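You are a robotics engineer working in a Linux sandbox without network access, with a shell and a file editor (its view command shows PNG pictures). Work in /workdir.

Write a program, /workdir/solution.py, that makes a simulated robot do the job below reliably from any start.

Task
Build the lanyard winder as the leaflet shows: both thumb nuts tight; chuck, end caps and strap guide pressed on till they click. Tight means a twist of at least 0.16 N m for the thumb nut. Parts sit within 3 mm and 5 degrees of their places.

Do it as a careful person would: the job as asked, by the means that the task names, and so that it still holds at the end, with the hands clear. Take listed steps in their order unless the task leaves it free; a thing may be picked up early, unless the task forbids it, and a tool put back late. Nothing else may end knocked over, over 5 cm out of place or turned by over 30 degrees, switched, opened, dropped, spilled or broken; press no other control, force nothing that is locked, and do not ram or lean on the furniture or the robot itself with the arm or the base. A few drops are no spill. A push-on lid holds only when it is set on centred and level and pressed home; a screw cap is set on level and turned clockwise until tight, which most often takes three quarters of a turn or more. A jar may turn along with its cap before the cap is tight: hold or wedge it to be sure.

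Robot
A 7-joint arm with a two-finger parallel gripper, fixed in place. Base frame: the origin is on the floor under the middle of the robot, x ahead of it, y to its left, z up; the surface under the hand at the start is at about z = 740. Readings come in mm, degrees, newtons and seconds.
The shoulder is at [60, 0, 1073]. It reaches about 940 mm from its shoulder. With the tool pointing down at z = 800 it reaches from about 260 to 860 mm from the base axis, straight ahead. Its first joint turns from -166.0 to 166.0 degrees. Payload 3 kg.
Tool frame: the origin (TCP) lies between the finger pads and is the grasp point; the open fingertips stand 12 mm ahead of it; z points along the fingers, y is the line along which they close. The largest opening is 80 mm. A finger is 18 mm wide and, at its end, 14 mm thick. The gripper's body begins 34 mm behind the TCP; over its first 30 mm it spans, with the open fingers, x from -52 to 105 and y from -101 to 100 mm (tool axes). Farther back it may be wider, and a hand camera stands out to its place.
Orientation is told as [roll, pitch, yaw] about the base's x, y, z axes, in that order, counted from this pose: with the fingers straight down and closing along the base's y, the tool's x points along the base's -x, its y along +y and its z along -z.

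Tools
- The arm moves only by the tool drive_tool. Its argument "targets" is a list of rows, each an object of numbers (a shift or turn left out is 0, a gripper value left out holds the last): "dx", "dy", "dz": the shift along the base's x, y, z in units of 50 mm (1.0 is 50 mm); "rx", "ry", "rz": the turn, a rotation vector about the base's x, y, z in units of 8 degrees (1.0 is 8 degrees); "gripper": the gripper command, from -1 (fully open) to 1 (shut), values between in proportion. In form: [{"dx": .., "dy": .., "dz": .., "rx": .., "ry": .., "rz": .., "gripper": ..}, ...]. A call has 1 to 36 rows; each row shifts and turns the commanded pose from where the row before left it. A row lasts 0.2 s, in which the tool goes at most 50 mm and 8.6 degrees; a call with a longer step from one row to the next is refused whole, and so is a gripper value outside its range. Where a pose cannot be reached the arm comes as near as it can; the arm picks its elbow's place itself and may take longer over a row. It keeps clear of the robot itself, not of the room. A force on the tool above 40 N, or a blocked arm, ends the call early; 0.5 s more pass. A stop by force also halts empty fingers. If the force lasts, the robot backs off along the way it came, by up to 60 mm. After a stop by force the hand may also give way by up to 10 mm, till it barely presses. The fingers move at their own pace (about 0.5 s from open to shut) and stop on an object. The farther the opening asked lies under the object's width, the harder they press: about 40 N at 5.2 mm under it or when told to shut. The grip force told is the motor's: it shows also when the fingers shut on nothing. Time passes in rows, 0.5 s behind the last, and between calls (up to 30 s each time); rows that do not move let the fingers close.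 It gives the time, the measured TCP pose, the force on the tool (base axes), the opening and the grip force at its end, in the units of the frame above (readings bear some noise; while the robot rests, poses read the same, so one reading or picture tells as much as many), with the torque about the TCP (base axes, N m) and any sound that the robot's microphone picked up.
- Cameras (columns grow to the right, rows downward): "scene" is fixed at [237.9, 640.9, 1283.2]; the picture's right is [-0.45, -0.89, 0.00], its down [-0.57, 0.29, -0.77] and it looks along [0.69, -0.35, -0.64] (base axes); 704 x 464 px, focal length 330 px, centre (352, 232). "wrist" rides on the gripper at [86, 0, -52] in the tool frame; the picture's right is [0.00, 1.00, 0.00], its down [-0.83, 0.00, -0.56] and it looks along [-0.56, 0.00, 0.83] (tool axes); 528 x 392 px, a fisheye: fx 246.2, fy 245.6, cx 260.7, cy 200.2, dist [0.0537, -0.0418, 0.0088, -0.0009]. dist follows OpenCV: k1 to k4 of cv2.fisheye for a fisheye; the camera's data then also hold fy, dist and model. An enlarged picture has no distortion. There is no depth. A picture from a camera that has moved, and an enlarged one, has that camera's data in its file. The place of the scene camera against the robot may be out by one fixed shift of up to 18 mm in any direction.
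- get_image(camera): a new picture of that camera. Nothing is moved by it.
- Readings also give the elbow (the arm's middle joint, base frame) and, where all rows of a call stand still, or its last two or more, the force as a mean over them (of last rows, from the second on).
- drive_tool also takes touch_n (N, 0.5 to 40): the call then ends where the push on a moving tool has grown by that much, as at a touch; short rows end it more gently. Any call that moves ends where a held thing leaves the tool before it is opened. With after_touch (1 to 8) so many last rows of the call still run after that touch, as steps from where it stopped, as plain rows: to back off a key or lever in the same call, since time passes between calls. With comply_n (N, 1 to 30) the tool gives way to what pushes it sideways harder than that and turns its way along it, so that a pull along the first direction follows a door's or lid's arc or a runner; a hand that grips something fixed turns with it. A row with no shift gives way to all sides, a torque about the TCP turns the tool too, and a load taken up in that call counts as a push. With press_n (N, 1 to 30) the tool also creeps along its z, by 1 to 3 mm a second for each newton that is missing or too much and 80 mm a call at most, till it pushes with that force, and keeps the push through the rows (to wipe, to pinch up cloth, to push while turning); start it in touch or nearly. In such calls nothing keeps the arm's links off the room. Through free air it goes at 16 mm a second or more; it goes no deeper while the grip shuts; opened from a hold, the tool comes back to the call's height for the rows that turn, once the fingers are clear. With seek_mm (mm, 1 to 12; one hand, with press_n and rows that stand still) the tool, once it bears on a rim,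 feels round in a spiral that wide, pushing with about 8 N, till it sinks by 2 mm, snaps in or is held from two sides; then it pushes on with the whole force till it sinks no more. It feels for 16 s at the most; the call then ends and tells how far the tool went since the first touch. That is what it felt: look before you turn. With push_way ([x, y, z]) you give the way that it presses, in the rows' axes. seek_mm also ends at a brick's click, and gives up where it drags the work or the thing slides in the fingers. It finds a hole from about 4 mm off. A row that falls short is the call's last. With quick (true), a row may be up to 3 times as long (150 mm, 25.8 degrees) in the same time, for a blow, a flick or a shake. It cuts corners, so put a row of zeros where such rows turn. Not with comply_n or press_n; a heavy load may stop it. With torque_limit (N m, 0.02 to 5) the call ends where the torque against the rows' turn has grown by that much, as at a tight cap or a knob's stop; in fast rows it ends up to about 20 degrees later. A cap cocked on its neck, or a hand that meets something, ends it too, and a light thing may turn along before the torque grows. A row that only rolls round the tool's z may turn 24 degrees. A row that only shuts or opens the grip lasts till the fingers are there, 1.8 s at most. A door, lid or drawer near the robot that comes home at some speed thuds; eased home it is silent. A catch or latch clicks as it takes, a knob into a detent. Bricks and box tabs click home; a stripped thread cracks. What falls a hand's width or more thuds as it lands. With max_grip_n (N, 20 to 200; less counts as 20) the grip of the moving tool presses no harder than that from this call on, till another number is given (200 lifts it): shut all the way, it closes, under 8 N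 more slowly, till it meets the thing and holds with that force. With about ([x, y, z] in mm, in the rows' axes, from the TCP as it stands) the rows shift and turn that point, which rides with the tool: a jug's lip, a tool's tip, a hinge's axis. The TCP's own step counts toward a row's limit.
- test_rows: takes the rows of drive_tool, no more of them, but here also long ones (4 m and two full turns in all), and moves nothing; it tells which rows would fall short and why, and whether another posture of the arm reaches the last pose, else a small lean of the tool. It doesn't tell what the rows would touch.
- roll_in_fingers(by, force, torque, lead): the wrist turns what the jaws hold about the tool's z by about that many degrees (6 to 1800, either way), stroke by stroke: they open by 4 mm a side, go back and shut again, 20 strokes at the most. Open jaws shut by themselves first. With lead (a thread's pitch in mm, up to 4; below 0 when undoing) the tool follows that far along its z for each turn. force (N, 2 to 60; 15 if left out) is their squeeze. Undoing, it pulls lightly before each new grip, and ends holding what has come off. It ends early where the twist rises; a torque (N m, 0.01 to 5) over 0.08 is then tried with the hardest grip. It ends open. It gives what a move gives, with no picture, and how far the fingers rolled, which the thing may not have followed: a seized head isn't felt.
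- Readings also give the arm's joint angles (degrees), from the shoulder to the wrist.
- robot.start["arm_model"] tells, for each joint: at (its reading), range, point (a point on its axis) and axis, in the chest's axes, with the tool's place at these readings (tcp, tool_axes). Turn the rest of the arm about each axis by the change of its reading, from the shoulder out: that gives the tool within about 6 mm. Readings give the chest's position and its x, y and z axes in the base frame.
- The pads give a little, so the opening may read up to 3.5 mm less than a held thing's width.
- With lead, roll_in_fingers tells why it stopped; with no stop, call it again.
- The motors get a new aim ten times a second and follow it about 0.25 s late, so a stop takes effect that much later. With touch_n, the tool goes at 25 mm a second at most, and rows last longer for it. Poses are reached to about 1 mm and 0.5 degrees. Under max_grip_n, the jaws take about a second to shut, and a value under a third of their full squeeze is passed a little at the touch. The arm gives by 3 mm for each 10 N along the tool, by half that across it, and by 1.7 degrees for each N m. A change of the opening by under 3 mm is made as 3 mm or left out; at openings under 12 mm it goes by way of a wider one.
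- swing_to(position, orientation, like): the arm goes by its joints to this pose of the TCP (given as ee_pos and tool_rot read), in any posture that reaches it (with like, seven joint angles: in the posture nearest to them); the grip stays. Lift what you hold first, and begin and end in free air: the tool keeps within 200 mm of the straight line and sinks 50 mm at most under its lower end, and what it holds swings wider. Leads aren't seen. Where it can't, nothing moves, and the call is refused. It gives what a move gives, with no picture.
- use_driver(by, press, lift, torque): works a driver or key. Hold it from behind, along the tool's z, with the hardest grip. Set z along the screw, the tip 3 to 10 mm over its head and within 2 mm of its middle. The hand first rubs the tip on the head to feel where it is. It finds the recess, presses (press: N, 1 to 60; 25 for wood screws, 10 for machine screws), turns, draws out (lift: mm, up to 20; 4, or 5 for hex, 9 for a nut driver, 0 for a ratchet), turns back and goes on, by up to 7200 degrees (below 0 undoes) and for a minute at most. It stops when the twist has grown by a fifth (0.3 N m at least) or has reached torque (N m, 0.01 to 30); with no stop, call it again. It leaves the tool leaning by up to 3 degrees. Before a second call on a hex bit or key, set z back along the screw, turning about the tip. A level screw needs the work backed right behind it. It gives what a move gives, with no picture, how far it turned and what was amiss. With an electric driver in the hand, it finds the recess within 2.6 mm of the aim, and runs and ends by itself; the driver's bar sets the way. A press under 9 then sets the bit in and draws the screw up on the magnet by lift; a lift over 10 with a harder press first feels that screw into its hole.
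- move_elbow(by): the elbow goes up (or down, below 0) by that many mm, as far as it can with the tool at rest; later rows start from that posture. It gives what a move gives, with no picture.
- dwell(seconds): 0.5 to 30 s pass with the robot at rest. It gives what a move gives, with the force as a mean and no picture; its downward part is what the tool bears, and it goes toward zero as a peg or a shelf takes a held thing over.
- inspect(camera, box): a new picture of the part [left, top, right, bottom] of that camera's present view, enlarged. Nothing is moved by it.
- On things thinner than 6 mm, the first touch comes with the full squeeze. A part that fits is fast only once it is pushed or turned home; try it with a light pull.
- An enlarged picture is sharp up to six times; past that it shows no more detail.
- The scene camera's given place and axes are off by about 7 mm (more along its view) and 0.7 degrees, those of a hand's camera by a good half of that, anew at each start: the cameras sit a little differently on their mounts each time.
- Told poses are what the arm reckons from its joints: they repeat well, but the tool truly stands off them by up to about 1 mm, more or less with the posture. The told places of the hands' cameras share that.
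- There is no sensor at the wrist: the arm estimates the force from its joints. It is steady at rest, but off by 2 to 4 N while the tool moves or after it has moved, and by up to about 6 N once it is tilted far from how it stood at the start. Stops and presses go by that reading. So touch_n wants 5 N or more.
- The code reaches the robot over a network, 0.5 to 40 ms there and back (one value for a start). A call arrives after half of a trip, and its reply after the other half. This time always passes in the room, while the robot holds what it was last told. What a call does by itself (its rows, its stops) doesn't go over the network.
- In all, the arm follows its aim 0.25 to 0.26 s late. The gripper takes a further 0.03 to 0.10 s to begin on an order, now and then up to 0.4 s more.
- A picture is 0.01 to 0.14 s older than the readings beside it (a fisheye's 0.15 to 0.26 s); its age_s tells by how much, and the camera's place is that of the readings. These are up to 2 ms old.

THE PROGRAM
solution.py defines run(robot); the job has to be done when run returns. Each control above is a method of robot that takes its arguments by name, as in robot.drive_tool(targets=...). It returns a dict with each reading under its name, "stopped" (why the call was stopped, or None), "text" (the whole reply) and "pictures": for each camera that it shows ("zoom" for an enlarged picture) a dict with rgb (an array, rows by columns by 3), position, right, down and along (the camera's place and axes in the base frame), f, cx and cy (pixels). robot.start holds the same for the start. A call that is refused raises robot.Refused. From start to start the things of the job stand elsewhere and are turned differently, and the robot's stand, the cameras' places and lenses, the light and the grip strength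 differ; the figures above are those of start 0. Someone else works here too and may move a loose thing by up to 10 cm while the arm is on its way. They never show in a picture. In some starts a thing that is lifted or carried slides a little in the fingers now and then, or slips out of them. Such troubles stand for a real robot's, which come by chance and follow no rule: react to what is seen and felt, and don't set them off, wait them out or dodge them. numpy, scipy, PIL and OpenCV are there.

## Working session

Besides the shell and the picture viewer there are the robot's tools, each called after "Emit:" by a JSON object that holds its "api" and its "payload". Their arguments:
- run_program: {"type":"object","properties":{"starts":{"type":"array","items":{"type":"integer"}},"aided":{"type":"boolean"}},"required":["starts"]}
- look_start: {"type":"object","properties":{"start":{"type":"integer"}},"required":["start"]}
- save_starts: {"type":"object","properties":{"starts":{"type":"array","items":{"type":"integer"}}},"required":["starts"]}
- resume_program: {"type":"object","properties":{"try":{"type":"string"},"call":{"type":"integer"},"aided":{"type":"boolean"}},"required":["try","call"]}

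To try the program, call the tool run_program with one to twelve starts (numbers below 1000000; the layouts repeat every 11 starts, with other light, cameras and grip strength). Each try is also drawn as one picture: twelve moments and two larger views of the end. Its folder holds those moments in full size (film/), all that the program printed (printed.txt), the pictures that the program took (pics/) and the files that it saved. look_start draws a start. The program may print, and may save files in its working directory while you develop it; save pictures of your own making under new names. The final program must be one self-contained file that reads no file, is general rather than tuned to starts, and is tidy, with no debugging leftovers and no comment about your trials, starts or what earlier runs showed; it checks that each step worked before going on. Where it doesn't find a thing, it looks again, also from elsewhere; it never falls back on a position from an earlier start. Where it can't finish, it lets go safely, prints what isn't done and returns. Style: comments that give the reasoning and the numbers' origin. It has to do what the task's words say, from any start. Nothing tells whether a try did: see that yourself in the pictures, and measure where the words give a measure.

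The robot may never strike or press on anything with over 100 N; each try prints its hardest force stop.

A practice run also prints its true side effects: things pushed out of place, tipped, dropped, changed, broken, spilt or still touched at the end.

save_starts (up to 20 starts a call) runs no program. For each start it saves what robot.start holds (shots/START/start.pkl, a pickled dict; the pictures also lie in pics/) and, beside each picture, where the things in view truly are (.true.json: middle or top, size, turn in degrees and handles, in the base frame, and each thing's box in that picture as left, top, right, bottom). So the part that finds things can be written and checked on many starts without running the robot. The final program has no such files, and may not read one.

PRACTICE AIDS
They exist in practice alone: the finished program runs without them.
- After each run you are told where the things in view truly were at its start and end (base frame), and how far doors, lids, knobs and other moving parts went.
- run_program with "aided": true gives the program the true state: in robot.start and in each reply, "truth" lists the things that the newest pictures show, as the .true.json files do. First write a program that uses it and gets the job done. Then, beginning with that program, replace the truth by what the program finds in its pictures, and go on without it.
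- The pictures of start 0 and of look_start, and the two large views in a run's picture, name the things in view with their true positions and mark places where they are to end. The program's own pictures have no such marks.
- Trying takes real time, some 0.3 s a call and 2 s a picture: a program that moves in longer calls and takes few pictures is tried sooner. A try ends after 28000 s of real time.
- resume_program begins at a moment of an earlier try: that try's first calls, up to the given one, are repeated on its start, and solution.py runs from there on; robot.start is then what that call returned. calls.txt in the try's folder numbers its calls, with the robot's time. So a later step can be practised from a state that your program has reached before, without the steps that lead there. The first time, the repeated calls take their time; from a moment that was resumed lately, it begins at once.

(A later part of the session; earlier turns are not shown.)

```bash
cd /workdir; grep -v '^  #' runs/041_start220/log.txt | grep -v '^take_in\|== state' | cut -c1-150 | awk '/chuck on/{exit} 1'; grep -A12 'lined up thumb nut' runs/041_start220/log.txt | grep 'touch_n: 7\|seek' | sed 's/@j.*//' | cut -c1-330
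```

```text
find_plate 0.87 [616.   4.]
calibrate 6 views 0.83 [  0.11  -1.22 -12.75  -0.15   0.14  -0.22]
survey [620.11  10.01 740.36] [array([613.51,  -4.21,  -0.51]), array([-613.99,   -3.96,   -0.21])] 16
===== brass bush on gear post 1 real 35 cpu 12
pick brass bush [637.59 245.75 745.85] lean 5 cost 12 
picked True [637.36 245.62 746.56]
see_held 0.8728217249598281 shift [-1.04  0.02 -0.67] turn [ 0.01 -0.39  0.  ]
winder_in 0.91 [ 0.32 -0.17  0.09]
lined up brass bush on gear post 1 uvz [-110.08   -0.17   14.09] tilt 0.0 yaw 100.0 home z 769.7
winder_in 0.88 [ 0.26  0.21 -0.03]
see_mounted uvz [-110.1     0.16   13.06] tilt 0.0 yaw -0.0 above -0.91 agree 0.92
===== brass bush on gear post 2 real 74 cpu 15
pick brass bush [512.82 -20.68 745.87] lean 5 cost 16 
picked True [512.62 -21.17 746.16]
see_held 0.9191498219085917 shift [ 0.25  0.07 -1.5 ] turn [-0.01 -0.09 -0.  ]
winder_in 0.85 [ 0.18 -0.19 -0.02]
lined up brass bush on gear post 2 uvz [-31.62  -0.19  13.98] tilt 0.0 yaw 120.0 home z 769.1
winder_in 0.91 [ 0.51 -0.04  0.37]
see_mounted uvz [-31.27   0.11  14.59] tilt 0.0 yaw -0.0 above 0.22 agree 0.93
===== brass bush on gear post 3 real 116 cpu 18
pick brass bush [751.77 237.54 745.84] lean 0 cost 12 
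picked True [751.14 237.51 746.25]
see_held 0.7562940419993726 shift [ 0.41 -0.02 -1.93] turn [ 0.01  0.65 -0.  ]
winder_in 0.72 [ 0.32  0.22 -0.1 ]
lined up brass bush on gear post 3 uvz [14.22  0.22 13.9 ] tilt 0.0 yaw -0.0 home z 768.8
winder_in 0.83 [0.15 0.02 0.31]
see_mounted uvz [14.04  0.14 13.98] tilt 0.0 yaw -0.1 above -0.32 agree 0.84
===== crank wheel on gear post 1 real 169 cpu 23
pick crank wheel [519.89 311.63 765.42] lean 5 cost 10 
picked True [519.61 311.85 765.51]
see_held 0.615670907017775 shift [ 1.64  0.11 -2.4 ] turn [-0.15 -0.03  0.24]
winder_in 0.89 [ 0.66 -0.19  0.01]
lined up crank wheel on gear post 1 uvz [-109.74   -0.19   25.01] tilt 0.0 yaw 0.0 home z 787.2
winder_in 0.87 [ 0.83 -0.32  0.11]
see_mounted uvz [-109.5    -0.45   25.32] tilt 0.0 yaw 3.8 above 0.21 agree 0.61
===== white gear on gear post 2 real 272 cpu 26
pick white gear [659.84 355.1  752.34] lean 0 cost 7 
picked True [659.49 354.54 752.61]
see_held 0.49646488099913516 shift [ 0.6  -0.04 -1.86] turn [0.05 0.65 0.94]
winder_in 0.68 [ 0.56  0.08 -0.03]
lined up white gear on gear post 2 uvz [-31.24   0.08  24.97] tilt 0.0 yaw 137.7 home z 787.5
winder_in 0.78 [ 0.2  -0.26 -0.12]
see_mounted uvz [-31.35  -0.26  25.15] tilt 0.0 yaw -6.2 above 0.26 agree 0.65
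===== blue gear on gear post 3 real 362 cpu 44
pick blue gear [629.51 488.72 756.4 ] lean 0 cost 7 
picked True [629.06 488.22 756.56]
see_held 0.6748936395345648 shift [ 0.87  0.02 -1.97] turn [-0.    1.13 -2.3 ]
winder_in 0.65 [-0.27  0.16  0.37]
lined up blue gear on gear post 3 uvz [13.63  0.16 25.37] tilt 0.0 yaw -31.5 home z 788.4
winder_in 0.76 [-0.12  0.37  0.58]
see_mounted uvz [13.82  0.33 25.74] tilt 0.0 yaw 7.6 above 0.16 agree 0.65
===== thumb nut on gear post 1 real 451 cpu 61
pick thumb nut [452.23 -62.75 747.89] lean 10 cost 10 
picked True [452.08 -62.92 748.47]
see_held 0.8664515276684036 shift [ 1.02 -0.02 -2.14] turn [ 0.05 -0.9   0.01]
winder_in 0.70 [ 0.37 -0.32  0.25]
lined up thumb nut on gear post 1 uvz [-110.03   -0.32   50.55] tilt 0.0 yaw 150.1 home z 805.7
    aim reset [-1.8  -2.3  -3.56  0.05  0.71 -0.01]
winder_in 0.59 [ 0.38 -0.45  0.15]
see_mounted uvz [-109.96   -0.33   57.99] tilt 0.0 yaw 0.1 above 7.54 agree 0.87
winder_in 0.54 [ 0.51 -0.44 -0.1 ]
see_mounted uvz [-109.7    -0.61   50.33] tilt 0.0 yaw 0.0 above 0.13 agree 0.80
===== thumb nut on gear post 2 real 943 cpu 63
pick thumb nut [ 386.46 -164.74  747.89] lean 10 cost 11 
picked True [ 386.11 -164.92  748.16]
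see_held 0.8520684809292602 shift [ 0.08 -0.02 -1.66] turn [-0.   -1.39 -0.  ]
winder_in 0.60 [ 0.62 -0.55  0.43]
lined up thumb nut on gear post 2 uvz [-31.18  -0.55  50.73] tilt 0.0 yaw 160.0 home z 805.7
winder_in 0.67 [ 0.65 -0.72  0.5 ]
see_mounted uvz [-31.32  -0.76  58.28] tilt 0.0 yaw 0.1 above 7.49 agree 0.90
winder_in 0.65 [ 1.18 -0.    0.47]
see_mounted uvz [-30.52  -0.26  50.89] tilt 0.0 yaw 0.0 above 0.12 agree 0.77
  #260 d {15 touch_n: 7} t419 P620.1 120.4 815.6 R0.0 10.8 50.0 F0.1 0.0 0.1 T-0.14 0.0 0.01 w28.4/25 STOP stopped in row 6: the force on the tool changed by as much as was asked; the commanded pose now lies on the row's line, as far along as the tool got 
  #261 d {3 press_n: 8 seek_mm: 5 push_way: 0 0 -1} t436 P620.2 120.3 815.3 R0.6 10.7 50.8 F-1.9 -0.9 10.8 T-0.06 -0.15 0.0 w28.4/25  the tool went since the first touch: [0.0, 0.0, -0.3] 
  #262 d {10 touch_n: 7} t437 P620.2 120.4 815.3 R0.5 10.8 50.8 F0.5 -0.7 -0.2 T-0.05 -0.26 -0.03 w28.4/25 STOP stopped in row 4: the force on the tool changed by as much as was asked; the commanded pose now lies on the row's line, as far along as the tool got 
  #263 d {3 press_n: 8 seek_mm: 5 push_way: 0 0 -1} t442 P620.2 120.4 815.3 R0.4 10.7 50.8 F0.8 -0.7 -0.1 T-0.12 -0.15 -0.01 w28.4/25 STOP the tool went since the first touch: [0.0, 0.0, 0.0] | stopped in row 3: it sank and bears again, or is held from two sides; the commanded pose is now the measured one 
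  #264 d {10 touch_n: 7} t443 P620.2 120.4 815.3 R0.4 10.6 50.7 F0.5 -0.5 0.4 T-0.1 -0.15 -0.01 w28.4/25 STOP stopped in row 4: the force on the tool changed by as much as was asked; the commanded pose now lies on the row's line, as far along as the tool got 
  #265 d {3 press_n: 14 seek_mm: 5 push_way: 0 0 -1} t460 P620.4 120.4 814.8 R0.2 10.8 51.5 F4.1 4.1 4.1 T-0.2 -0.11 0.2 w28.4/25  the tool went since the first touch: [0.0, 0.0, -0.5] 
  #366 d {15 touch_n: 7} t724 P619.8 41.6 814.7 R0.3 11.6 50.4 F0.5 0.8 0.8 T0.0 0.19 0.04 w28.8/25 STOP stopped in row 6: the force on the tool changed by as much as was asked; the commanded pose now lies on the row's line, as far along as the tool got 
```

```bash
cd /workdir && wc -l src/*.py && cat src/80_job.py
```

```text
    91 src/10_head.py
   214 src/20_shapes.py
   181 src/30_vision.py
   165 src/40_scene.py
   300 src/50_finding.py
   134 src/60_arm.py
   383 src/70_plans.py
   613 src/80_job.py
  2081 total


# ---------------------------------------------------------------- the job

TRIES = 8  # A slip or a part that has been moved costs a step two or three tries.


class Job:
    """Looks, fetches and fits, and checks each step before the next."""

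    def __init__(self, robot):
        self.arm = Arm(robot)
        self.scene = Scene(self.arm.shoulder)
        self.held = None  # The part in the fingers, with its pose in the tool's frame.
        self.width = 0.0  # That part's width between the pads.
        self.tried = None  # The last step whose part has been brought over its post.
        self.passed_over = []  # The middles of parts that the hand could not get at in the present try.
        self.in_vain = []  # Where a part has been sought, or reached for, since one last came to hand.
        # A picture that shows too little can also fail a fit by its numbers; a fresh look mends that too.
        self.troubles = (Setback, robot.Refused, ValueError, IndexError, cv2.error)

    # ------------------------------------------------ getting about

    def boxes(self):
        boxes = hand_boxes(self.arm.opening)
        return np.concatenate([boxes, boxes_round(self.held.kind, self.held.pose)]) if self.held else boxes

    def check_hold(self):
        """The pads give by up to 3.5 mm; jaws that have shut further have lost the part."""
        if self.held and self.arm.opening < self.width - 4.5:
            part, self.held = self.held, None
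            place = self.scene.surface_under(apply(self.arm.pose @ part.pose, part.kind.middle))
            self.scene.loose.append(Part(part.kind, part.kind.resting(place, 0)))
            # Jaws that haven't met have caught the part by a thin end, or a post: neither may be carried off.
            if self.arm.opening > 3:
                self.lower_and_open()
            raise Slipped(f'the {part.kind.name} left the fingers')

    def lower_and_open(self):
        """Lowers what is between the jaws by feel, just where it is, lets go and comes back up."""
        arm, height = self.arm, self.arm.height
        arm.feel(raised(arm.aim, self.scene.table - height))
        self.held = None
        arm.grip(self.width + 8)
        self.lift(max(height - arm.height, 2))

    def travel(self, goal):
        """Goes to a pose in free air by a way that has been checked for room."""
        legs = route(self.scene, self.arm.pose, goal, self.boxes())
        if legs is None:
            raise Setback('there is no clear way')
        for end, step in legs:
            arrived = self.descend(end, step) if end[2, 3] < self.arm.height - 3 else self.arm.move(end, step)
            self.check_hold()
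            if not arrived or np.linalg.norm(difference(self.arm.pose, end)[0]) > 12:
                raise Setback(f'the arm was held up ({self.arm.reply["stopped"]})')

    def descend(self, end, step):
        """A leg downward; tells whether it got to its end.

        The tallest part is 50 mm high and may have been moved under the hand unseen, so from 55 mm over
        the table on the hand goes at 20 mm a second and stops at a touch.
        """
        arm = self.arm
        drop = arm.height - end[2, 3]
        if drop > 20:
            arm.raise_elbow()
        low = self.scene.table + 55 - apply(end, box_corners(self.boxes()))[..., 2].min()
        if low <= 0:
            return arm.move(end, step)
        return (low >= drop or arm.move(between(end, arm.aim, low / drop), step)) and arm.move(end, 4, touch_n=10)

    def lift(self, height):
        """Straight up, and gently at first, since the hand may be close to things."""
        start = self.arm.aim
        self.arm.drive([raised(start, rise) for rise in (2, 5, *np.arange(10, height, 10), height) if rise <= height])
        self.check_hold()

    # ------------------------------------------------ looking

    def survey(self):
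        """Finds the plate, the leaflet, the table's ends and the parts, and calibrates the camera."""
        arm, scene = self.arm, self.scene
        self.find_plate()
        # The leaflet's top is 270 mm up and behind the plate; this pose is 350 mm up and in front of both.
        back = scene.plate @ turn(z=180 * (scene.plate[:2, 1] @ (scene.plate[:2, 3] - arm.shoulder[:2]) < 0))
        arm.move(tool_pose(apply(back, (0, -150, 350)), heading(back[:, 1])), 40)
        arm.rest()
        wide, whole = arm.look(), arm.enlarge(apply(back, (0, 0, 30)), 240)
        scene.plate = fit_plate(whole, PLATE, scene.plate)[0]
        scene.leaflet = search_pose(wide, [LEAFLET_RULES], back @ shift(y=190),
                                    [(200, 7), (110, 5), None, None, None, (20, 2)], axes=back, blur=1.5)[0]
        # The table is some 1200 mm long.
        scene.ends = [self.find_end(wide, back @ turn(z=side) @ shift(x=600), 250, 15) for side in (0, 180)]
        # Views from both sides and from above tell the camera's true mount from the plate's place.
        views = [whole]
        for x, yaw, lean in ((-40, 40, 0), (100, 40, 0), (60, 0, 28), (100, -40, 0), (-40, -40, 0)):
            point = apply(scene.plate, (x, 0, 50))
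            pose = aimed_at(point, 290, heading(back[:, 1]) + yaw, lean)
            if scene.clearance([pose], self.boxes())[0] > 20:
                self.travel(pose)
                arm.rest()
                views.append(arm.enlarge(point, 90))
        arm.mount, scene.plate, agreement = calibrate(views, scene.plate)
        if agreement < 0.55:
            raise Setback('the pictures of the plate do not agree')
        scene.leaflet = search_pose(whole, [LEAFLET_RULES], scene.leaflet,
                                    [(12, 1), (12, 1), None, None, None, (2.5, 0.25)], axes=back, blur=1)[0]
        for side in (0, 1):
            frame = back @ shift(y=-20) @ turn(z=180 * side)
            self.travel(aimed_at(apply(frame, (270, 0, 0)), 480, heading(back[:, 1]), 14))
            arm.rest()
            scene.ends[side] = self.find_end(arm.look(), scene.ends[side], 40, 3)
            for x in (130, 430):
                self.take_in(arm.enlarge(apply(frame, (x, 0, 0)), 250))

    def find_plate(self):
        """Looks for the plate from high up, straight ahead and then to either side."""
        arm, finds = self.arm, []
        arm.grip(80)
        arm.move(moved_to(arm.pose, (*arm.pose[:2, 3], TABLE + 380)), 30)
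        for yaw in (0, -45, 45):
            arm.move(turn(z=yaw) @ tool_pose((380, 0, TABLE + 380), 0), 40)
            arm.rest()
            finds.append(find_plate(arm.look(), TABLE))
            if finds[-1][1] > 0.65:
                break
        self.scene.plate, share = max(finds, key=lambda find: find[1])
        if share < 0.25:
            raise Setback('the plate is not in sight')

    def check_plate(self):
        """Makes sure that the winder stands where it stood; if it doesn't, finds it anew."""
        arm, scene = self.arm, self.scene
        middle = apply(scene.plate, (0, 0, 30))
        if not self.go_to_see(middle, 400):
            return
        view = arm.enlarge(middle, 260)
        if winder_in(view, scene, (0, 0), [])[1] < 0.3:
            plate, agreement = fit_plate(view, scene.winder, find_plate(arm.look(), scene.table)[0])
            if agreement > 0.4:
                for part in scene.mounted:
                    part.put(plate @ inverse(scene.plate) @ part.pose)
                scene.plate = plate

    @staticmethod
    def find_end(view, guess, slack, swing):
        return search_pose(view, [TABLE_END], guess, [(slack, 2.5), None, None, None, None, (swing, 0.5)],
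                           axes=guess, blur=0.8)[0]

    def take_in(self, view):
        """Brings the list of loose parts up to date with a picture; gives those that it shows."""
        sighting = Sighting(view, self.scene, self.held)
        found = sighting.parts()
        unseen = [part for part in self.scene.loose if part.kind in self.scene.unmounted() and not sighting.shows(part)]
        for part in found[:]:
            # A part cut by the picture's rim or half hidden is known better from before.
< truncated lines 214-358 >
..., pose, [(across, 1), None, (along, 1), None, (swing, 3), None],
                                (), pivot, view.tool, blur=3)[0]
            if kind.teeth:
                guess = spin_gear(view, kind, guess, [], anew=False)
            spread = (0.4 + across / 8, 0.4, 0.25 + along / 8, 0.3, 0.7 + swing / 8, 0.3 + 6 * bool(kind.teeth))
            found, agreement = fit_pose([view], kind.shapes, guess, spread, (), pivot, view.tool)
            fits.append((agreement - handicap, agreement, found))
        _, agreement, pose = max(fits, key=lambda fit: fit[0])
        self.held.put(inverse(view.tool) @ pose)
        return agreement

    def put_down(self, drop, rest, opening):
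        """Sets the held part on the table, by feel, and lets go."""
        arm, scene, kind = self.arm, self.scene, self.held.kind
        self.travel(raised(drop, 30) @ inverse(self.held.pose))
        arm.rest()
        self.see_held(arm.enlarge(apply(arm.pose, self.held.middle), kind.radius + kind.height / 2 + 10))
        tool = clear_of(drop @ inverse(self.held.pose), scene.table - 1, self.width)
        if arm.move(raised(tool, 6), 5, touch_n=10):
            arm.feel(raised(tool, -1.5), 5)
        self.check_hold()
        self.held = None
        arm.grip(opening)
        scene.loose.append(Part(kind, rest, 1.0))
        self.lift(max(scene.loose[-1].top + 28 - arm.height, 20))

    def drag(self, part, touch, way):
        """Draws a part along the table, with the shut fingertips on its top."""
        arm = self.arm
        self.scene.shunned.append(touch.tool)
        arm.grip(0, 20)
        self.travel(hover_over(part, touch))
        if not arm.feel(raised(touch.tool, -10), 5):
            # The arm gives by 2 to 5 mm for each 10 N, so this presses with 6 to 13 N.
            arm.move(raised(arm.aim, -3), 1.5)
            arm.move(shift(*way) @ arm.aim, 2.5, touch_n=20)
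            part.put(shift(*way) @ part.pose)
        self.lift(30)

    def fetch(self, step):
        """Ends holding an upright part of the step's kind so that it can go on to its post."""
        self.passed_over, part = [], None
        for _ in range(10):
            part = part or self.find(step.kind)
            if part is None:
                self.scene.shunned.clear()
                raise Setback(f'no {step.kind.name} can be found or reached')
            self.in_vain.append(part.middle)
            grasp = plan(self.scene, part, step)
            if grasp is None:
                dragging = plan_to_drag(self.scene, part)
                if dragging:
                    self.drag(part, *dragging)
                else:
                    self.passed_over.append(part.middle)
            elif not self.pick(part, grasp):
                continue
            elif grasp.drop is None:
                return
            else:
                self.put_down(grasp.drop, grasp.rest, grasp.opening)
            part = None
        raise Setback(f'the {step.kind.name} would not come to hand')

    def set_aside(self):
        """Puts the held part down on a free place, in the resting attitude nearest to its own."""
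        part = Part(self.held.kind, self.arm.pose @ self.held.pose)
        grasp = Grasp(self.arm.pose, self.width, min(self.width + 14, 80))
        grasp.drop = grasp.rest = settled(part)
        if plan_to_set_down(self.scene, part, [grasp], lambda pose: True) is None:
            raise Setback(f'there is no place to put the {part.kind.name} down')
        self.put_down(grasp.drop, grasp.rest, grasp.opening)

    # ------------------------------------------------ fitting

    def line_up(self, step):
        """Brings the held part to just over its post, from one picture of both; gives its seat."""
        arm, kind = self.arm, step.kind
        for _ in range(3):
            before = self.held.pose
            seat = best_seat(self.scene, step, before, self.width + 8)[0]
            if seat is None:
                raise Setback(f'the {kind.name} is held so that it cannot go on')
            self.travel(raised(seat, step.rise + 14) @ inverse(before))
            arm.rest()
            view = arm.enlarge(apply(seat, (0, 0, step.rise + 8)), kind.radius + 45)
            self.check_hold()
            if self.see_held(view) < 0.28:
                raise Setback(f'the {kind.name} is not seen in the fingers')
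            if np.linalg.norm(np.r_[difference(before, self.held.pose)]) < 4:
                break
        else:
            raise Setback(f'the {kind.name} keeps sliding in the fingers')
        plate, agreement = winder_in(view, self.scene, step.post, [(kind.solids, view.tool @ self.held.pose)])
        if agreement < 0.3:
            raise Setback('the winder is not where it was')
        seat = plate @ inverse(self.scene.plate) @ seat
        for height in (8, 3):
            if not arm.move(raised(seat, step.rise + height) @ inverse(self.held.pose), 2, touch_n=8):
                raise Setback(f'the {kind.name} met something over its post')
        return seat

    def slide_on(self, step, seat):
        """Lowers the held part on to its post till it is home, or at its thread or its catch."""
        arm, kind = self.arm, step.kind
        home = (seat @ inverse(self.held.pose))[2, 3]
        # The thread takes the nut 8 mm over its seat, and a catch holds a part 1 to 2 mm over it.
        near = 9.5 if kind is NUT else 3.5 if kind in PUSH_FITS else 1.5
        for force, twist in ((8, 1), (8, -2), (14, 3), (20, -4)):
            arm.feel(raised(arm.aim, home - 2 - arm.height), 7)
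            self.check_hold()
            short = arm.height - home
            if short < near:
                return
            if kind in (WHITE, BLUE) and short < 11:
                # Tooth stands on tooth: try a fifth of the pitch further, to either side in turn.
                axis = arm.aim @ self.held.pose
                arm.move(raised(axis, 2) @ turn(z=twist * kind.period / 5) @ inverse(self.held.pose), 3)
            else:
                arm.seek(force)
                self.check_hold()
                if arm.height - home < near:
                    return
        if arm.height - home > step.rise - 3.5:
            raise Setback(f'the {kind.name} does not find its post')

    def push(self, forces):
        """Pushes straight down, harder each time, till a snap is heard; ends with the load taken off."""
        arm = self.arm
        for force in (*forces, 12):
            # The push that overcomes the catch may stop a millimetre short, so a light one follows it.
            snapped = arm.snapped
            force = 12 if snapped else force
            # The arm gives by 5 mm for each 10 N at this reach. A stop takes the load off by itself.
            goal = raised(arm.aim, -4 - force / 2)
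            if arm.feel(goal, force):
                arm.aim = goal
                arm.move(arm.pose, 5)
            if snapped:
                break

    def withdraw(self, step):
        """Lifts the hand till the fingertips, or what they hold, clear the post and the part on it."""
        top = max(step.entry, step.foot + step.kind.height) + self.scene.table
        lowest = Part(step.kind, self.arm.pose @ self.held.pose).bottom if self.held else self.arm.height - 13
        self.lift(max(top + 15 - lowest, 5))

    def put_on(self, step):
        """Puts the held part on its post, pushes it home if it has a catch, and lets go."""
        arm, kind = self.arm, step.kind
        self.tried = step
        seat = self.line_up(step)
        arm.snapped = False
        try:
            self.slide_on(step, seat)
            if kind in PUSH_FITS:
                self.push((14, 22, 29))
            self.held = None
        finally:
            if self.held is None:
                arm.grip(self.width + 8 + 5 * (kind is ROLLER))
            self.withdraw(step)

    def see_mounted(self, step):
        """The part's pose on its post and its height over its seat; None if three looks don't show it there."""
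        arm, kind = self.arm, step.kind
        point = apply(self.scene.plate, (*step.post, step.foot + kind.height / 2))
        for variant in range(3):
            if variant == 0 and np.linalg.norm(arm.pose[:3, 3] - point) < 70:
                arm.grip(max(arm.opening, 50))
                arm.rest()
            elif not self.go_to_see(point, 200, variant):
                continue
            pose, above, agreement = seen_on_post(arm.enlarge(point, kind.radius + 40), self.scene, step)
            # A part that is there agrees by 0.55 or more, a bare post by 0.2 at most.
            if agreement > 0.36:
                return pose, above
        return None

    def come_down_to(self, step, tool):
        """Brings the empty hand to a pose on the step's post from straight above; tells whether the way was free."""
        top = self.scene.table + max(step.entry, step.foot + step.kind.height) + 10 * (step.kind is NUT)
        self.travel(raised(tool, max(top + 22 - tool[2, 3], 5)))
        return self.arm.move(tool, 3, touch_n=8)

    def press_down(self, step, pose):
        """Presses on a part's top with the fingertips, harder than the pads can hold it; tells whether it got to."""
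        arm, kind = self.arm, step.kind
        opening = 0 if kind in PUSH_FITS else 10 if kind is ROLLER else 14
        tool = best_turn(self.scene, step, tool_pose(apply(pose, (0, 0, kind.height + 12.2)), heading(pose[:, 0])),
                         hand_boxes(opening))
        if tool is None:
            raise Setback(f'there is no room to press on the {kind.name}')
        arm.grip(opening)
        if not self.come_down_to(step, raised(tool, 5)):
            return False
        # No catch takes more than about 25 N, so a part that has borne 36 N without a sound was home already.
        arm.snapped = False
        arm.feel(raised(tool, -3))
        self.push((20, 30, 36) if kind in PUSH_FITS else (25,))
        return True

    def tighten(self, step, pose, above):
        """Screws down a nut that stands `above` mm over its seat; tells whether the twist rose to TWIST."""
        arm = self.arm
        # Held 17 mm over its foot, the fingers' wider part passes over the crank's handle. Their tips
        # don't, so the strokes keep to a third of a turn that has room for the open jaws.
        home = tool_pose(apply(pose, (0, 0, 17 - above)), heading(self.scene.plate[:, 0]))
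        start = best_turn(self.scene, step, home, hand_boxes(46, 29.5), STROKE)
        if start is None:
            raise Setback('there is no room to turn the thumb nut')
        arm.grip(42)
        if not self.come_down_to(step, raised(start, above)):
            return False
        stops = 0
        for _ in range(round((above + 5) / LEAD * 360 / STROKE)):
            reply = arm.note(arm.robot.roll_in_fingers(by=STROKE, force=20, torque=TWIST, lead=LEAD))
            # One stop may be a false alarm; a tight nut stops the next stroke too.
            stops = stops + 1 if 'rose to the torque' in reply['text'] else 0
            if stops == 2:
                return True
            above = max(above - LEAD * reply['fingers rolled'] / 360, -0.5)
            # The stroke has centred the hand on the nut.
            start = moved_to(start, (*arm.pose[:2, 3], start[2, 3]))
            arm.roll_back(wrap(heading(start[:, 0]) - heading(arm.aim[:, 0]) - 90) + 90)
            arm.move(raised(start, above), 5)
        return False

    def fit(self, step):
        """Gets a part on to its post, makes it fast, and checks in a picture that it sits at its place."""
        kind = step.kind
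        # After a setback over the post, the part may have come down on it all the same.
        if self.tried is not step or self.see_mounted(step) is None:
            self.fetch(step)
            self.put_on(step)
        fast = self.arm.snapped if kind in PUSH_FITS else kind is not NUT
        for remedies_left in (3, 2, 1, 0):
            seen = self.see_mounted(step)
            if seen is None:
                raise Setback(f'the {kind.name} is not on its post')
            pose, above = seen
            # The picture gives the height to 0.8 mm, and 3 mm are allowed.
            if fast and above < 2.2:
                self.scene.loose = [part for part in self.scene.loose if math.dist(part.middle[:2], pose[:2, 3]) > 12]
                self.scene.mounted.append(Part(kind, raised(pose, -above)))
                self.scene.winder += [solid.placed(*step.post, step.foot) for solid in kind.solids]
                self.arm.snapped = False
                return
            if remedies_left:
                fast = self.tighten(step, pose, above) if kind is NUT else self.press_down(step, pose)
                self.withdraw(step)
        raise Unfinished(f'the {kind.name} is on its post, but would not go home')

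    # ------------------------------------------------ the whole job

    def recover(self):
        """Frees the hand after a setback and looks at what lies under it."""
        arm = self.arm
        arm.rest()
        try:
            self.check_hold()
        except Slipped:
            pass
        spot = self.scene.surface_under(arm.pose[:3, 3])
        if self.held:
            self.set_aside()
        if self.scene.off_plate(spot) < 0:
            self.check_plate()
        self.track_down(self.scene.unmounted()[0], spot)

    def persist(self, name, task):
        """Tries a task again and again, with a fresh look in between."""
        for attempt in range(TRIES):
            try:
                if attempt and self.scene.ends:
                    self.recover()
                return task()
            except self.troubles as trouble:
                print(f'{name}: {trouble}')
        raise Unfinished(f'{name} failed {TRIES} times')

    def let_go(self):
        """Puts the held part down on a free place or, failing that, where it is."""
        try:
            self.set_aside()
        except self.troubles:
            if self.held:
                self.lower_and_open()

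    def leave(self):
        """Frees the hand and takes it up and away, in front of the winder."""
        plate = self.scene.plate
        try:
            if self.held:
                self.let_go()
            if self.scene.ends:
                self.travel(tool_pose(apply(plate, (0, -140, 260)), heading(plate[:, 1])))
        except self.troubles as trouble:
            print(f'on leaving: {trouble}')


def run(robot):
    job = Job(robot)
    try:
        job.persist('the first look round', job.survey)
        for step in STEPS:
            job.persist(step.name, partial(job.fit, step))
    except Unfinished as trouble:
        print(f'Stopped: {trouble}. Not done:', '; '.join(step.name for step in STEPS[len(job.scene.mounted):]))
    else:
        print('The winder is built: every part was seen on its seat, the nuts are tight and the push fits are home.')
    job.leave()
```

```bash
cd /workdir && sed -n 150,312p src/80_job.py
```

```text
    def take_in(self, view):
        """Brings the list of loose parts up to date with a picture; gives those that it shows."""
        sighting = Sighting(view, self.scene, self.held)
        found = sighting.parts()
        unseen = [part for part in self.scene.loose if part.kind in self.scene.unmounted() and not sighting.shows(part)]
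        for part in found[:]:
            # A part cut by the picture's rim or half hidden is known better from before.
            for twin in [old for old in unseen if np.linalg.norm(old.middle - part.middle) < 8 + old.kind.radius]:
                if twin.score > part.score and not sighting.shows(part):
                    found.remove(part)
                    break
                unseen.remove(twin)
        self.scene.loose = unseen + found
        return found

    def go_to_see(self, point, distance, variant=0):
        """Brings the camera to rest where it sees a point; tells whether there is such a place."""
        for pose in viewpoints(self.scene, point, distance, self.boxes(), variant):
            if route(self.scene, self.arm.pose, pose, self.boxes()) is not None:
                self.travel(pose)
                self.arm.raise_elbow()
                self.arm.rest()
                return True
        return False

    def look_at(self, point, radius=130, variant=0):
        """Goes to look at what lies round a point; gives the parts seen."""
        return self.take_in(self.arm.enlarge(point, radius)) if self.go_to_see(point, 2.2 * radius, variant) else []

    def track_down(self, kind, spot):
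        """Looks round a spot till all parts of a kind are accounted for; a lost one may lean on something."""
        scene, views = self.scene, []

        def doubtful(part):
            """Whether a find near the spot is a poor match, or has led nowhere before."""
            tried = any(math.dist(point, part.middle) < 15 for point in self.in_vain)
            return part.kind is kind and math.dist(part.middle, spot) < 200 and (part.score < 1.0 or tried)

        for variant in range(3):
            if self.go_to_see(spot, 380, variant):
                views.append(self.arm.enlarge(spot, 180))
                self.take_in(views[-1])
                sure = [part for part in scene.loose if part.kind is kind and not doubtful(part)]
                if len(sure) >= scene.unmounted().count(kind):
                    return
        others = [part for part in scene.loose if doubtful(part) and not part.askew]
        scene.loose = [part for part in scene.loose if not doubtful(part)]
        found = find_askew(views, scene, kind, spot) if len(views) > 1 else None
        scene.loose += [found] if found else others

    def known(self, kind):
        """The loose parts of a kind, but for those passed over; the sure and near ones come first."""
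        parts = [part for part in self.scene.loose
                 if part.kind is kind and all(math.dist(part.middle, point) > 8 for point in self.passed_over)]
        return sorted(parts, key=lambda part: (part.score < 0.95, math.dist(part.middle, self.arm.pose[:3, 3])))

    def revisit(self, kind):
        """Goes to look at the known parts of a kind, since they may have been moved; gives one that is there."""
        for variant in range(4):
            known = self.known(kind)
            if not known:
                break
            aim = known[0]
            if aim.askew:
                return aim
            seen = self.look_at(aim.middle, variant=variant)
            if aim in self.scene.loose:
                self.scene.loose.remove(aim)
            # A part far from the picture's middle is seen less well, so it gets a look of its own.
            near = [part for part in self.known(kind) if part in seen and math.dist(part.middle, aim.middle) < 70]
            if near:
                return min(near, key=lambda part: math.dist(part.middle, aim.middle))
            self.in_vain.append(aim.middle)
        return None

    def find(self, kind):
        """A loose part of this kind, just seen: where one was last seen, near there, or anywhere; or None."""
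        plate = self.scene.plate
        sweep = [apply(plate, (way * x, y, 0)) for y, way in ((-170, 1), (110, -1)) for x in range(-450, 451, 225)]
        searches = [partial(self.track_down, kind, part.middle) for part in self.known(kind)[:1]]
        searches += [partial(self.look_at, point, 200) for point in sweep]
        searches += [partial(self.track_down, kind, apply(plate, (x, 0, 0))) for x in (-110, 110)]
        searches += [partial(self.look_at, point, 200, variant=1) for point in sweep]
        part = self.revisit(kind)
        while part is None and searches:
            search = searches.pop(0)
            search()
            part = self.revisit(kind)
        return part

    # ------------------------------------------------ fetching

    def look_closely(self, part, grasp):
        """The grasp's pose as a last look from just above has it; None if the part lies otherwise than it seemed."""
        arm, scene, kind = self.arm, self.scene, part.kind
        arm.rest()
        view = arm.enlarge(part.middle, np.hypot(kind.radius, kind.height / 2) + 16)
        pose, edges, _ = max(attitudes(view, scene, kind, part.middle, 6), key=lambda fit: fit[1] - fit[2])
        # From this close a part's edges agree by 0.55 or more, and chance edges by 0.35 at most.
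        if edges < 0.42:
            raise Setback(f'the {kind.name} is no longer where it was seen')
        # The grasp follows the part; it turns with it only where flat faces or the crank's handle matter.
        swing = 0.0
        if not part.upright and tilt_of(part.pose) < 160:
            swing = wrap(heading(pose[:, 2]) - heading(part.pose[:, 2]), 360 / (1 + kind.either_way))
        elif kind in (CRANK, CHUCK, GUIDE):
            swing = wrap(heading(pose[:, 0]) - heading(part.pose[:, 0]), kind.period)
        if abs(swing) > 8 or abs(tilt_of(pose) - tilt_of(part.pose)) > 20:
            part.put(pose)
            return None
        change = shift(*apply(pose, kind.middle)) @ turn(z=swing) @ shift(*-part.middle)
        part.put(pose if kind.teeth and part.upright else change @ part.pose)
        return change @ grasp.tool

    def pick(self, part, grasp):
        """Takes a part, unless it turns out to lie otherwise than it seemed; tells whether it is held."""
        arm, scene, kind = self.arm, self.scene, part.kind
        scene.shunned.append(grasp.tool)
        arm.grip(grasp.opening)
        self.travel(hover_over(part, grasp))
        tool = grasp.tool if part.askew else self.look_closely(part, grasp)
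        if tool is None:
            scene.shunned.pop()
            return False
        if not (arm.move(raised(tool, hover_over(part, grasp)[2, 3] - tool[2, 3] - 4), 4, touch_n=10)
                and arm.move(raised(tool, 5), 4, touch_n=10)):
            raise Setback(f'the hand met something on its way to the {kind.name}')
        if not arm.feel(tool):
            arm.move(raised(arm.pose, 1), 1)
        arm.close()
        # A part that is only to be set down again may also be held by a rim that is a little wider, and one
        # that lay askew by whatever came between the pads; nothing in the kit is thinner than 9 mm.
        width = max(arm.opening, 9) if part.askew else grasp.width
        if not -4.5 < arm.opening - width < (2 if grasp.drop is None else 7) or arm.reply['gripper_force'] < 15:
            arm.grip(grasp.opening)
            raise Setback(f'the jaws did not close on the {kind.name}')
        scene.loose.remove(part)
        scene.shunned.clear()
        self.in_vain.clear()
        # The hand stands up to 1 mm off its aim; the jaws draw the part along only in their own direction.
        off = apply(inverse(tool), arm.pose[:3, 3]) * [1, 0, 1]
        self.held, self.width = Part(kind, gripped(part, tool @ shift(*off))), width
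        self.lift(hover_over(part, grasp)[2, 3] - tool[2, 3] + 10)
        return True

    def see_held(self, view):
        """Fits the held part's pose anew, since it may have slid or swung between the pads; gives its agreement."""
        kind, pose = self.held.kind, view.tool @ self.held.pose
        pivot, fits = apply(inverse(self.held.pose), (0, 0, 0)), []
        # A shift along the line of sight hardly shows, so the freer guesses have to fit clearly better.
        for across, along, swing, handicap in ((0, 0, 0, 0), (0, 12, 24, 0.05), (12, 12, 24, 0.1)):
            guess = search_pose(view, kind.solids, pose, [(across, 1), None, (along, 1), None, (swing, 3), None],
                                (), pivot, view.tool, blur=3)[0]
            if kind.teeth:
                guess = spin_gear(view, kind, guess, [], anew=False)
            spread = (0.4 + across / 8, 0.4, 0.25 + along / 8, 0.3, 0.7 + swing / 8, 0.3 + 6 * bool(kind.teeth))
            found, agreement = fit_pose([view], kind.shapes, guess, spread, (), pivot, view.tool)
            fits.append((agreement - handicap, agreement, found))
        _, agreement, pose = max(fits, key=lambda fit: fit[0])
        self.held.put(inverse(view.tool) @ pose)
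        return agreement
```

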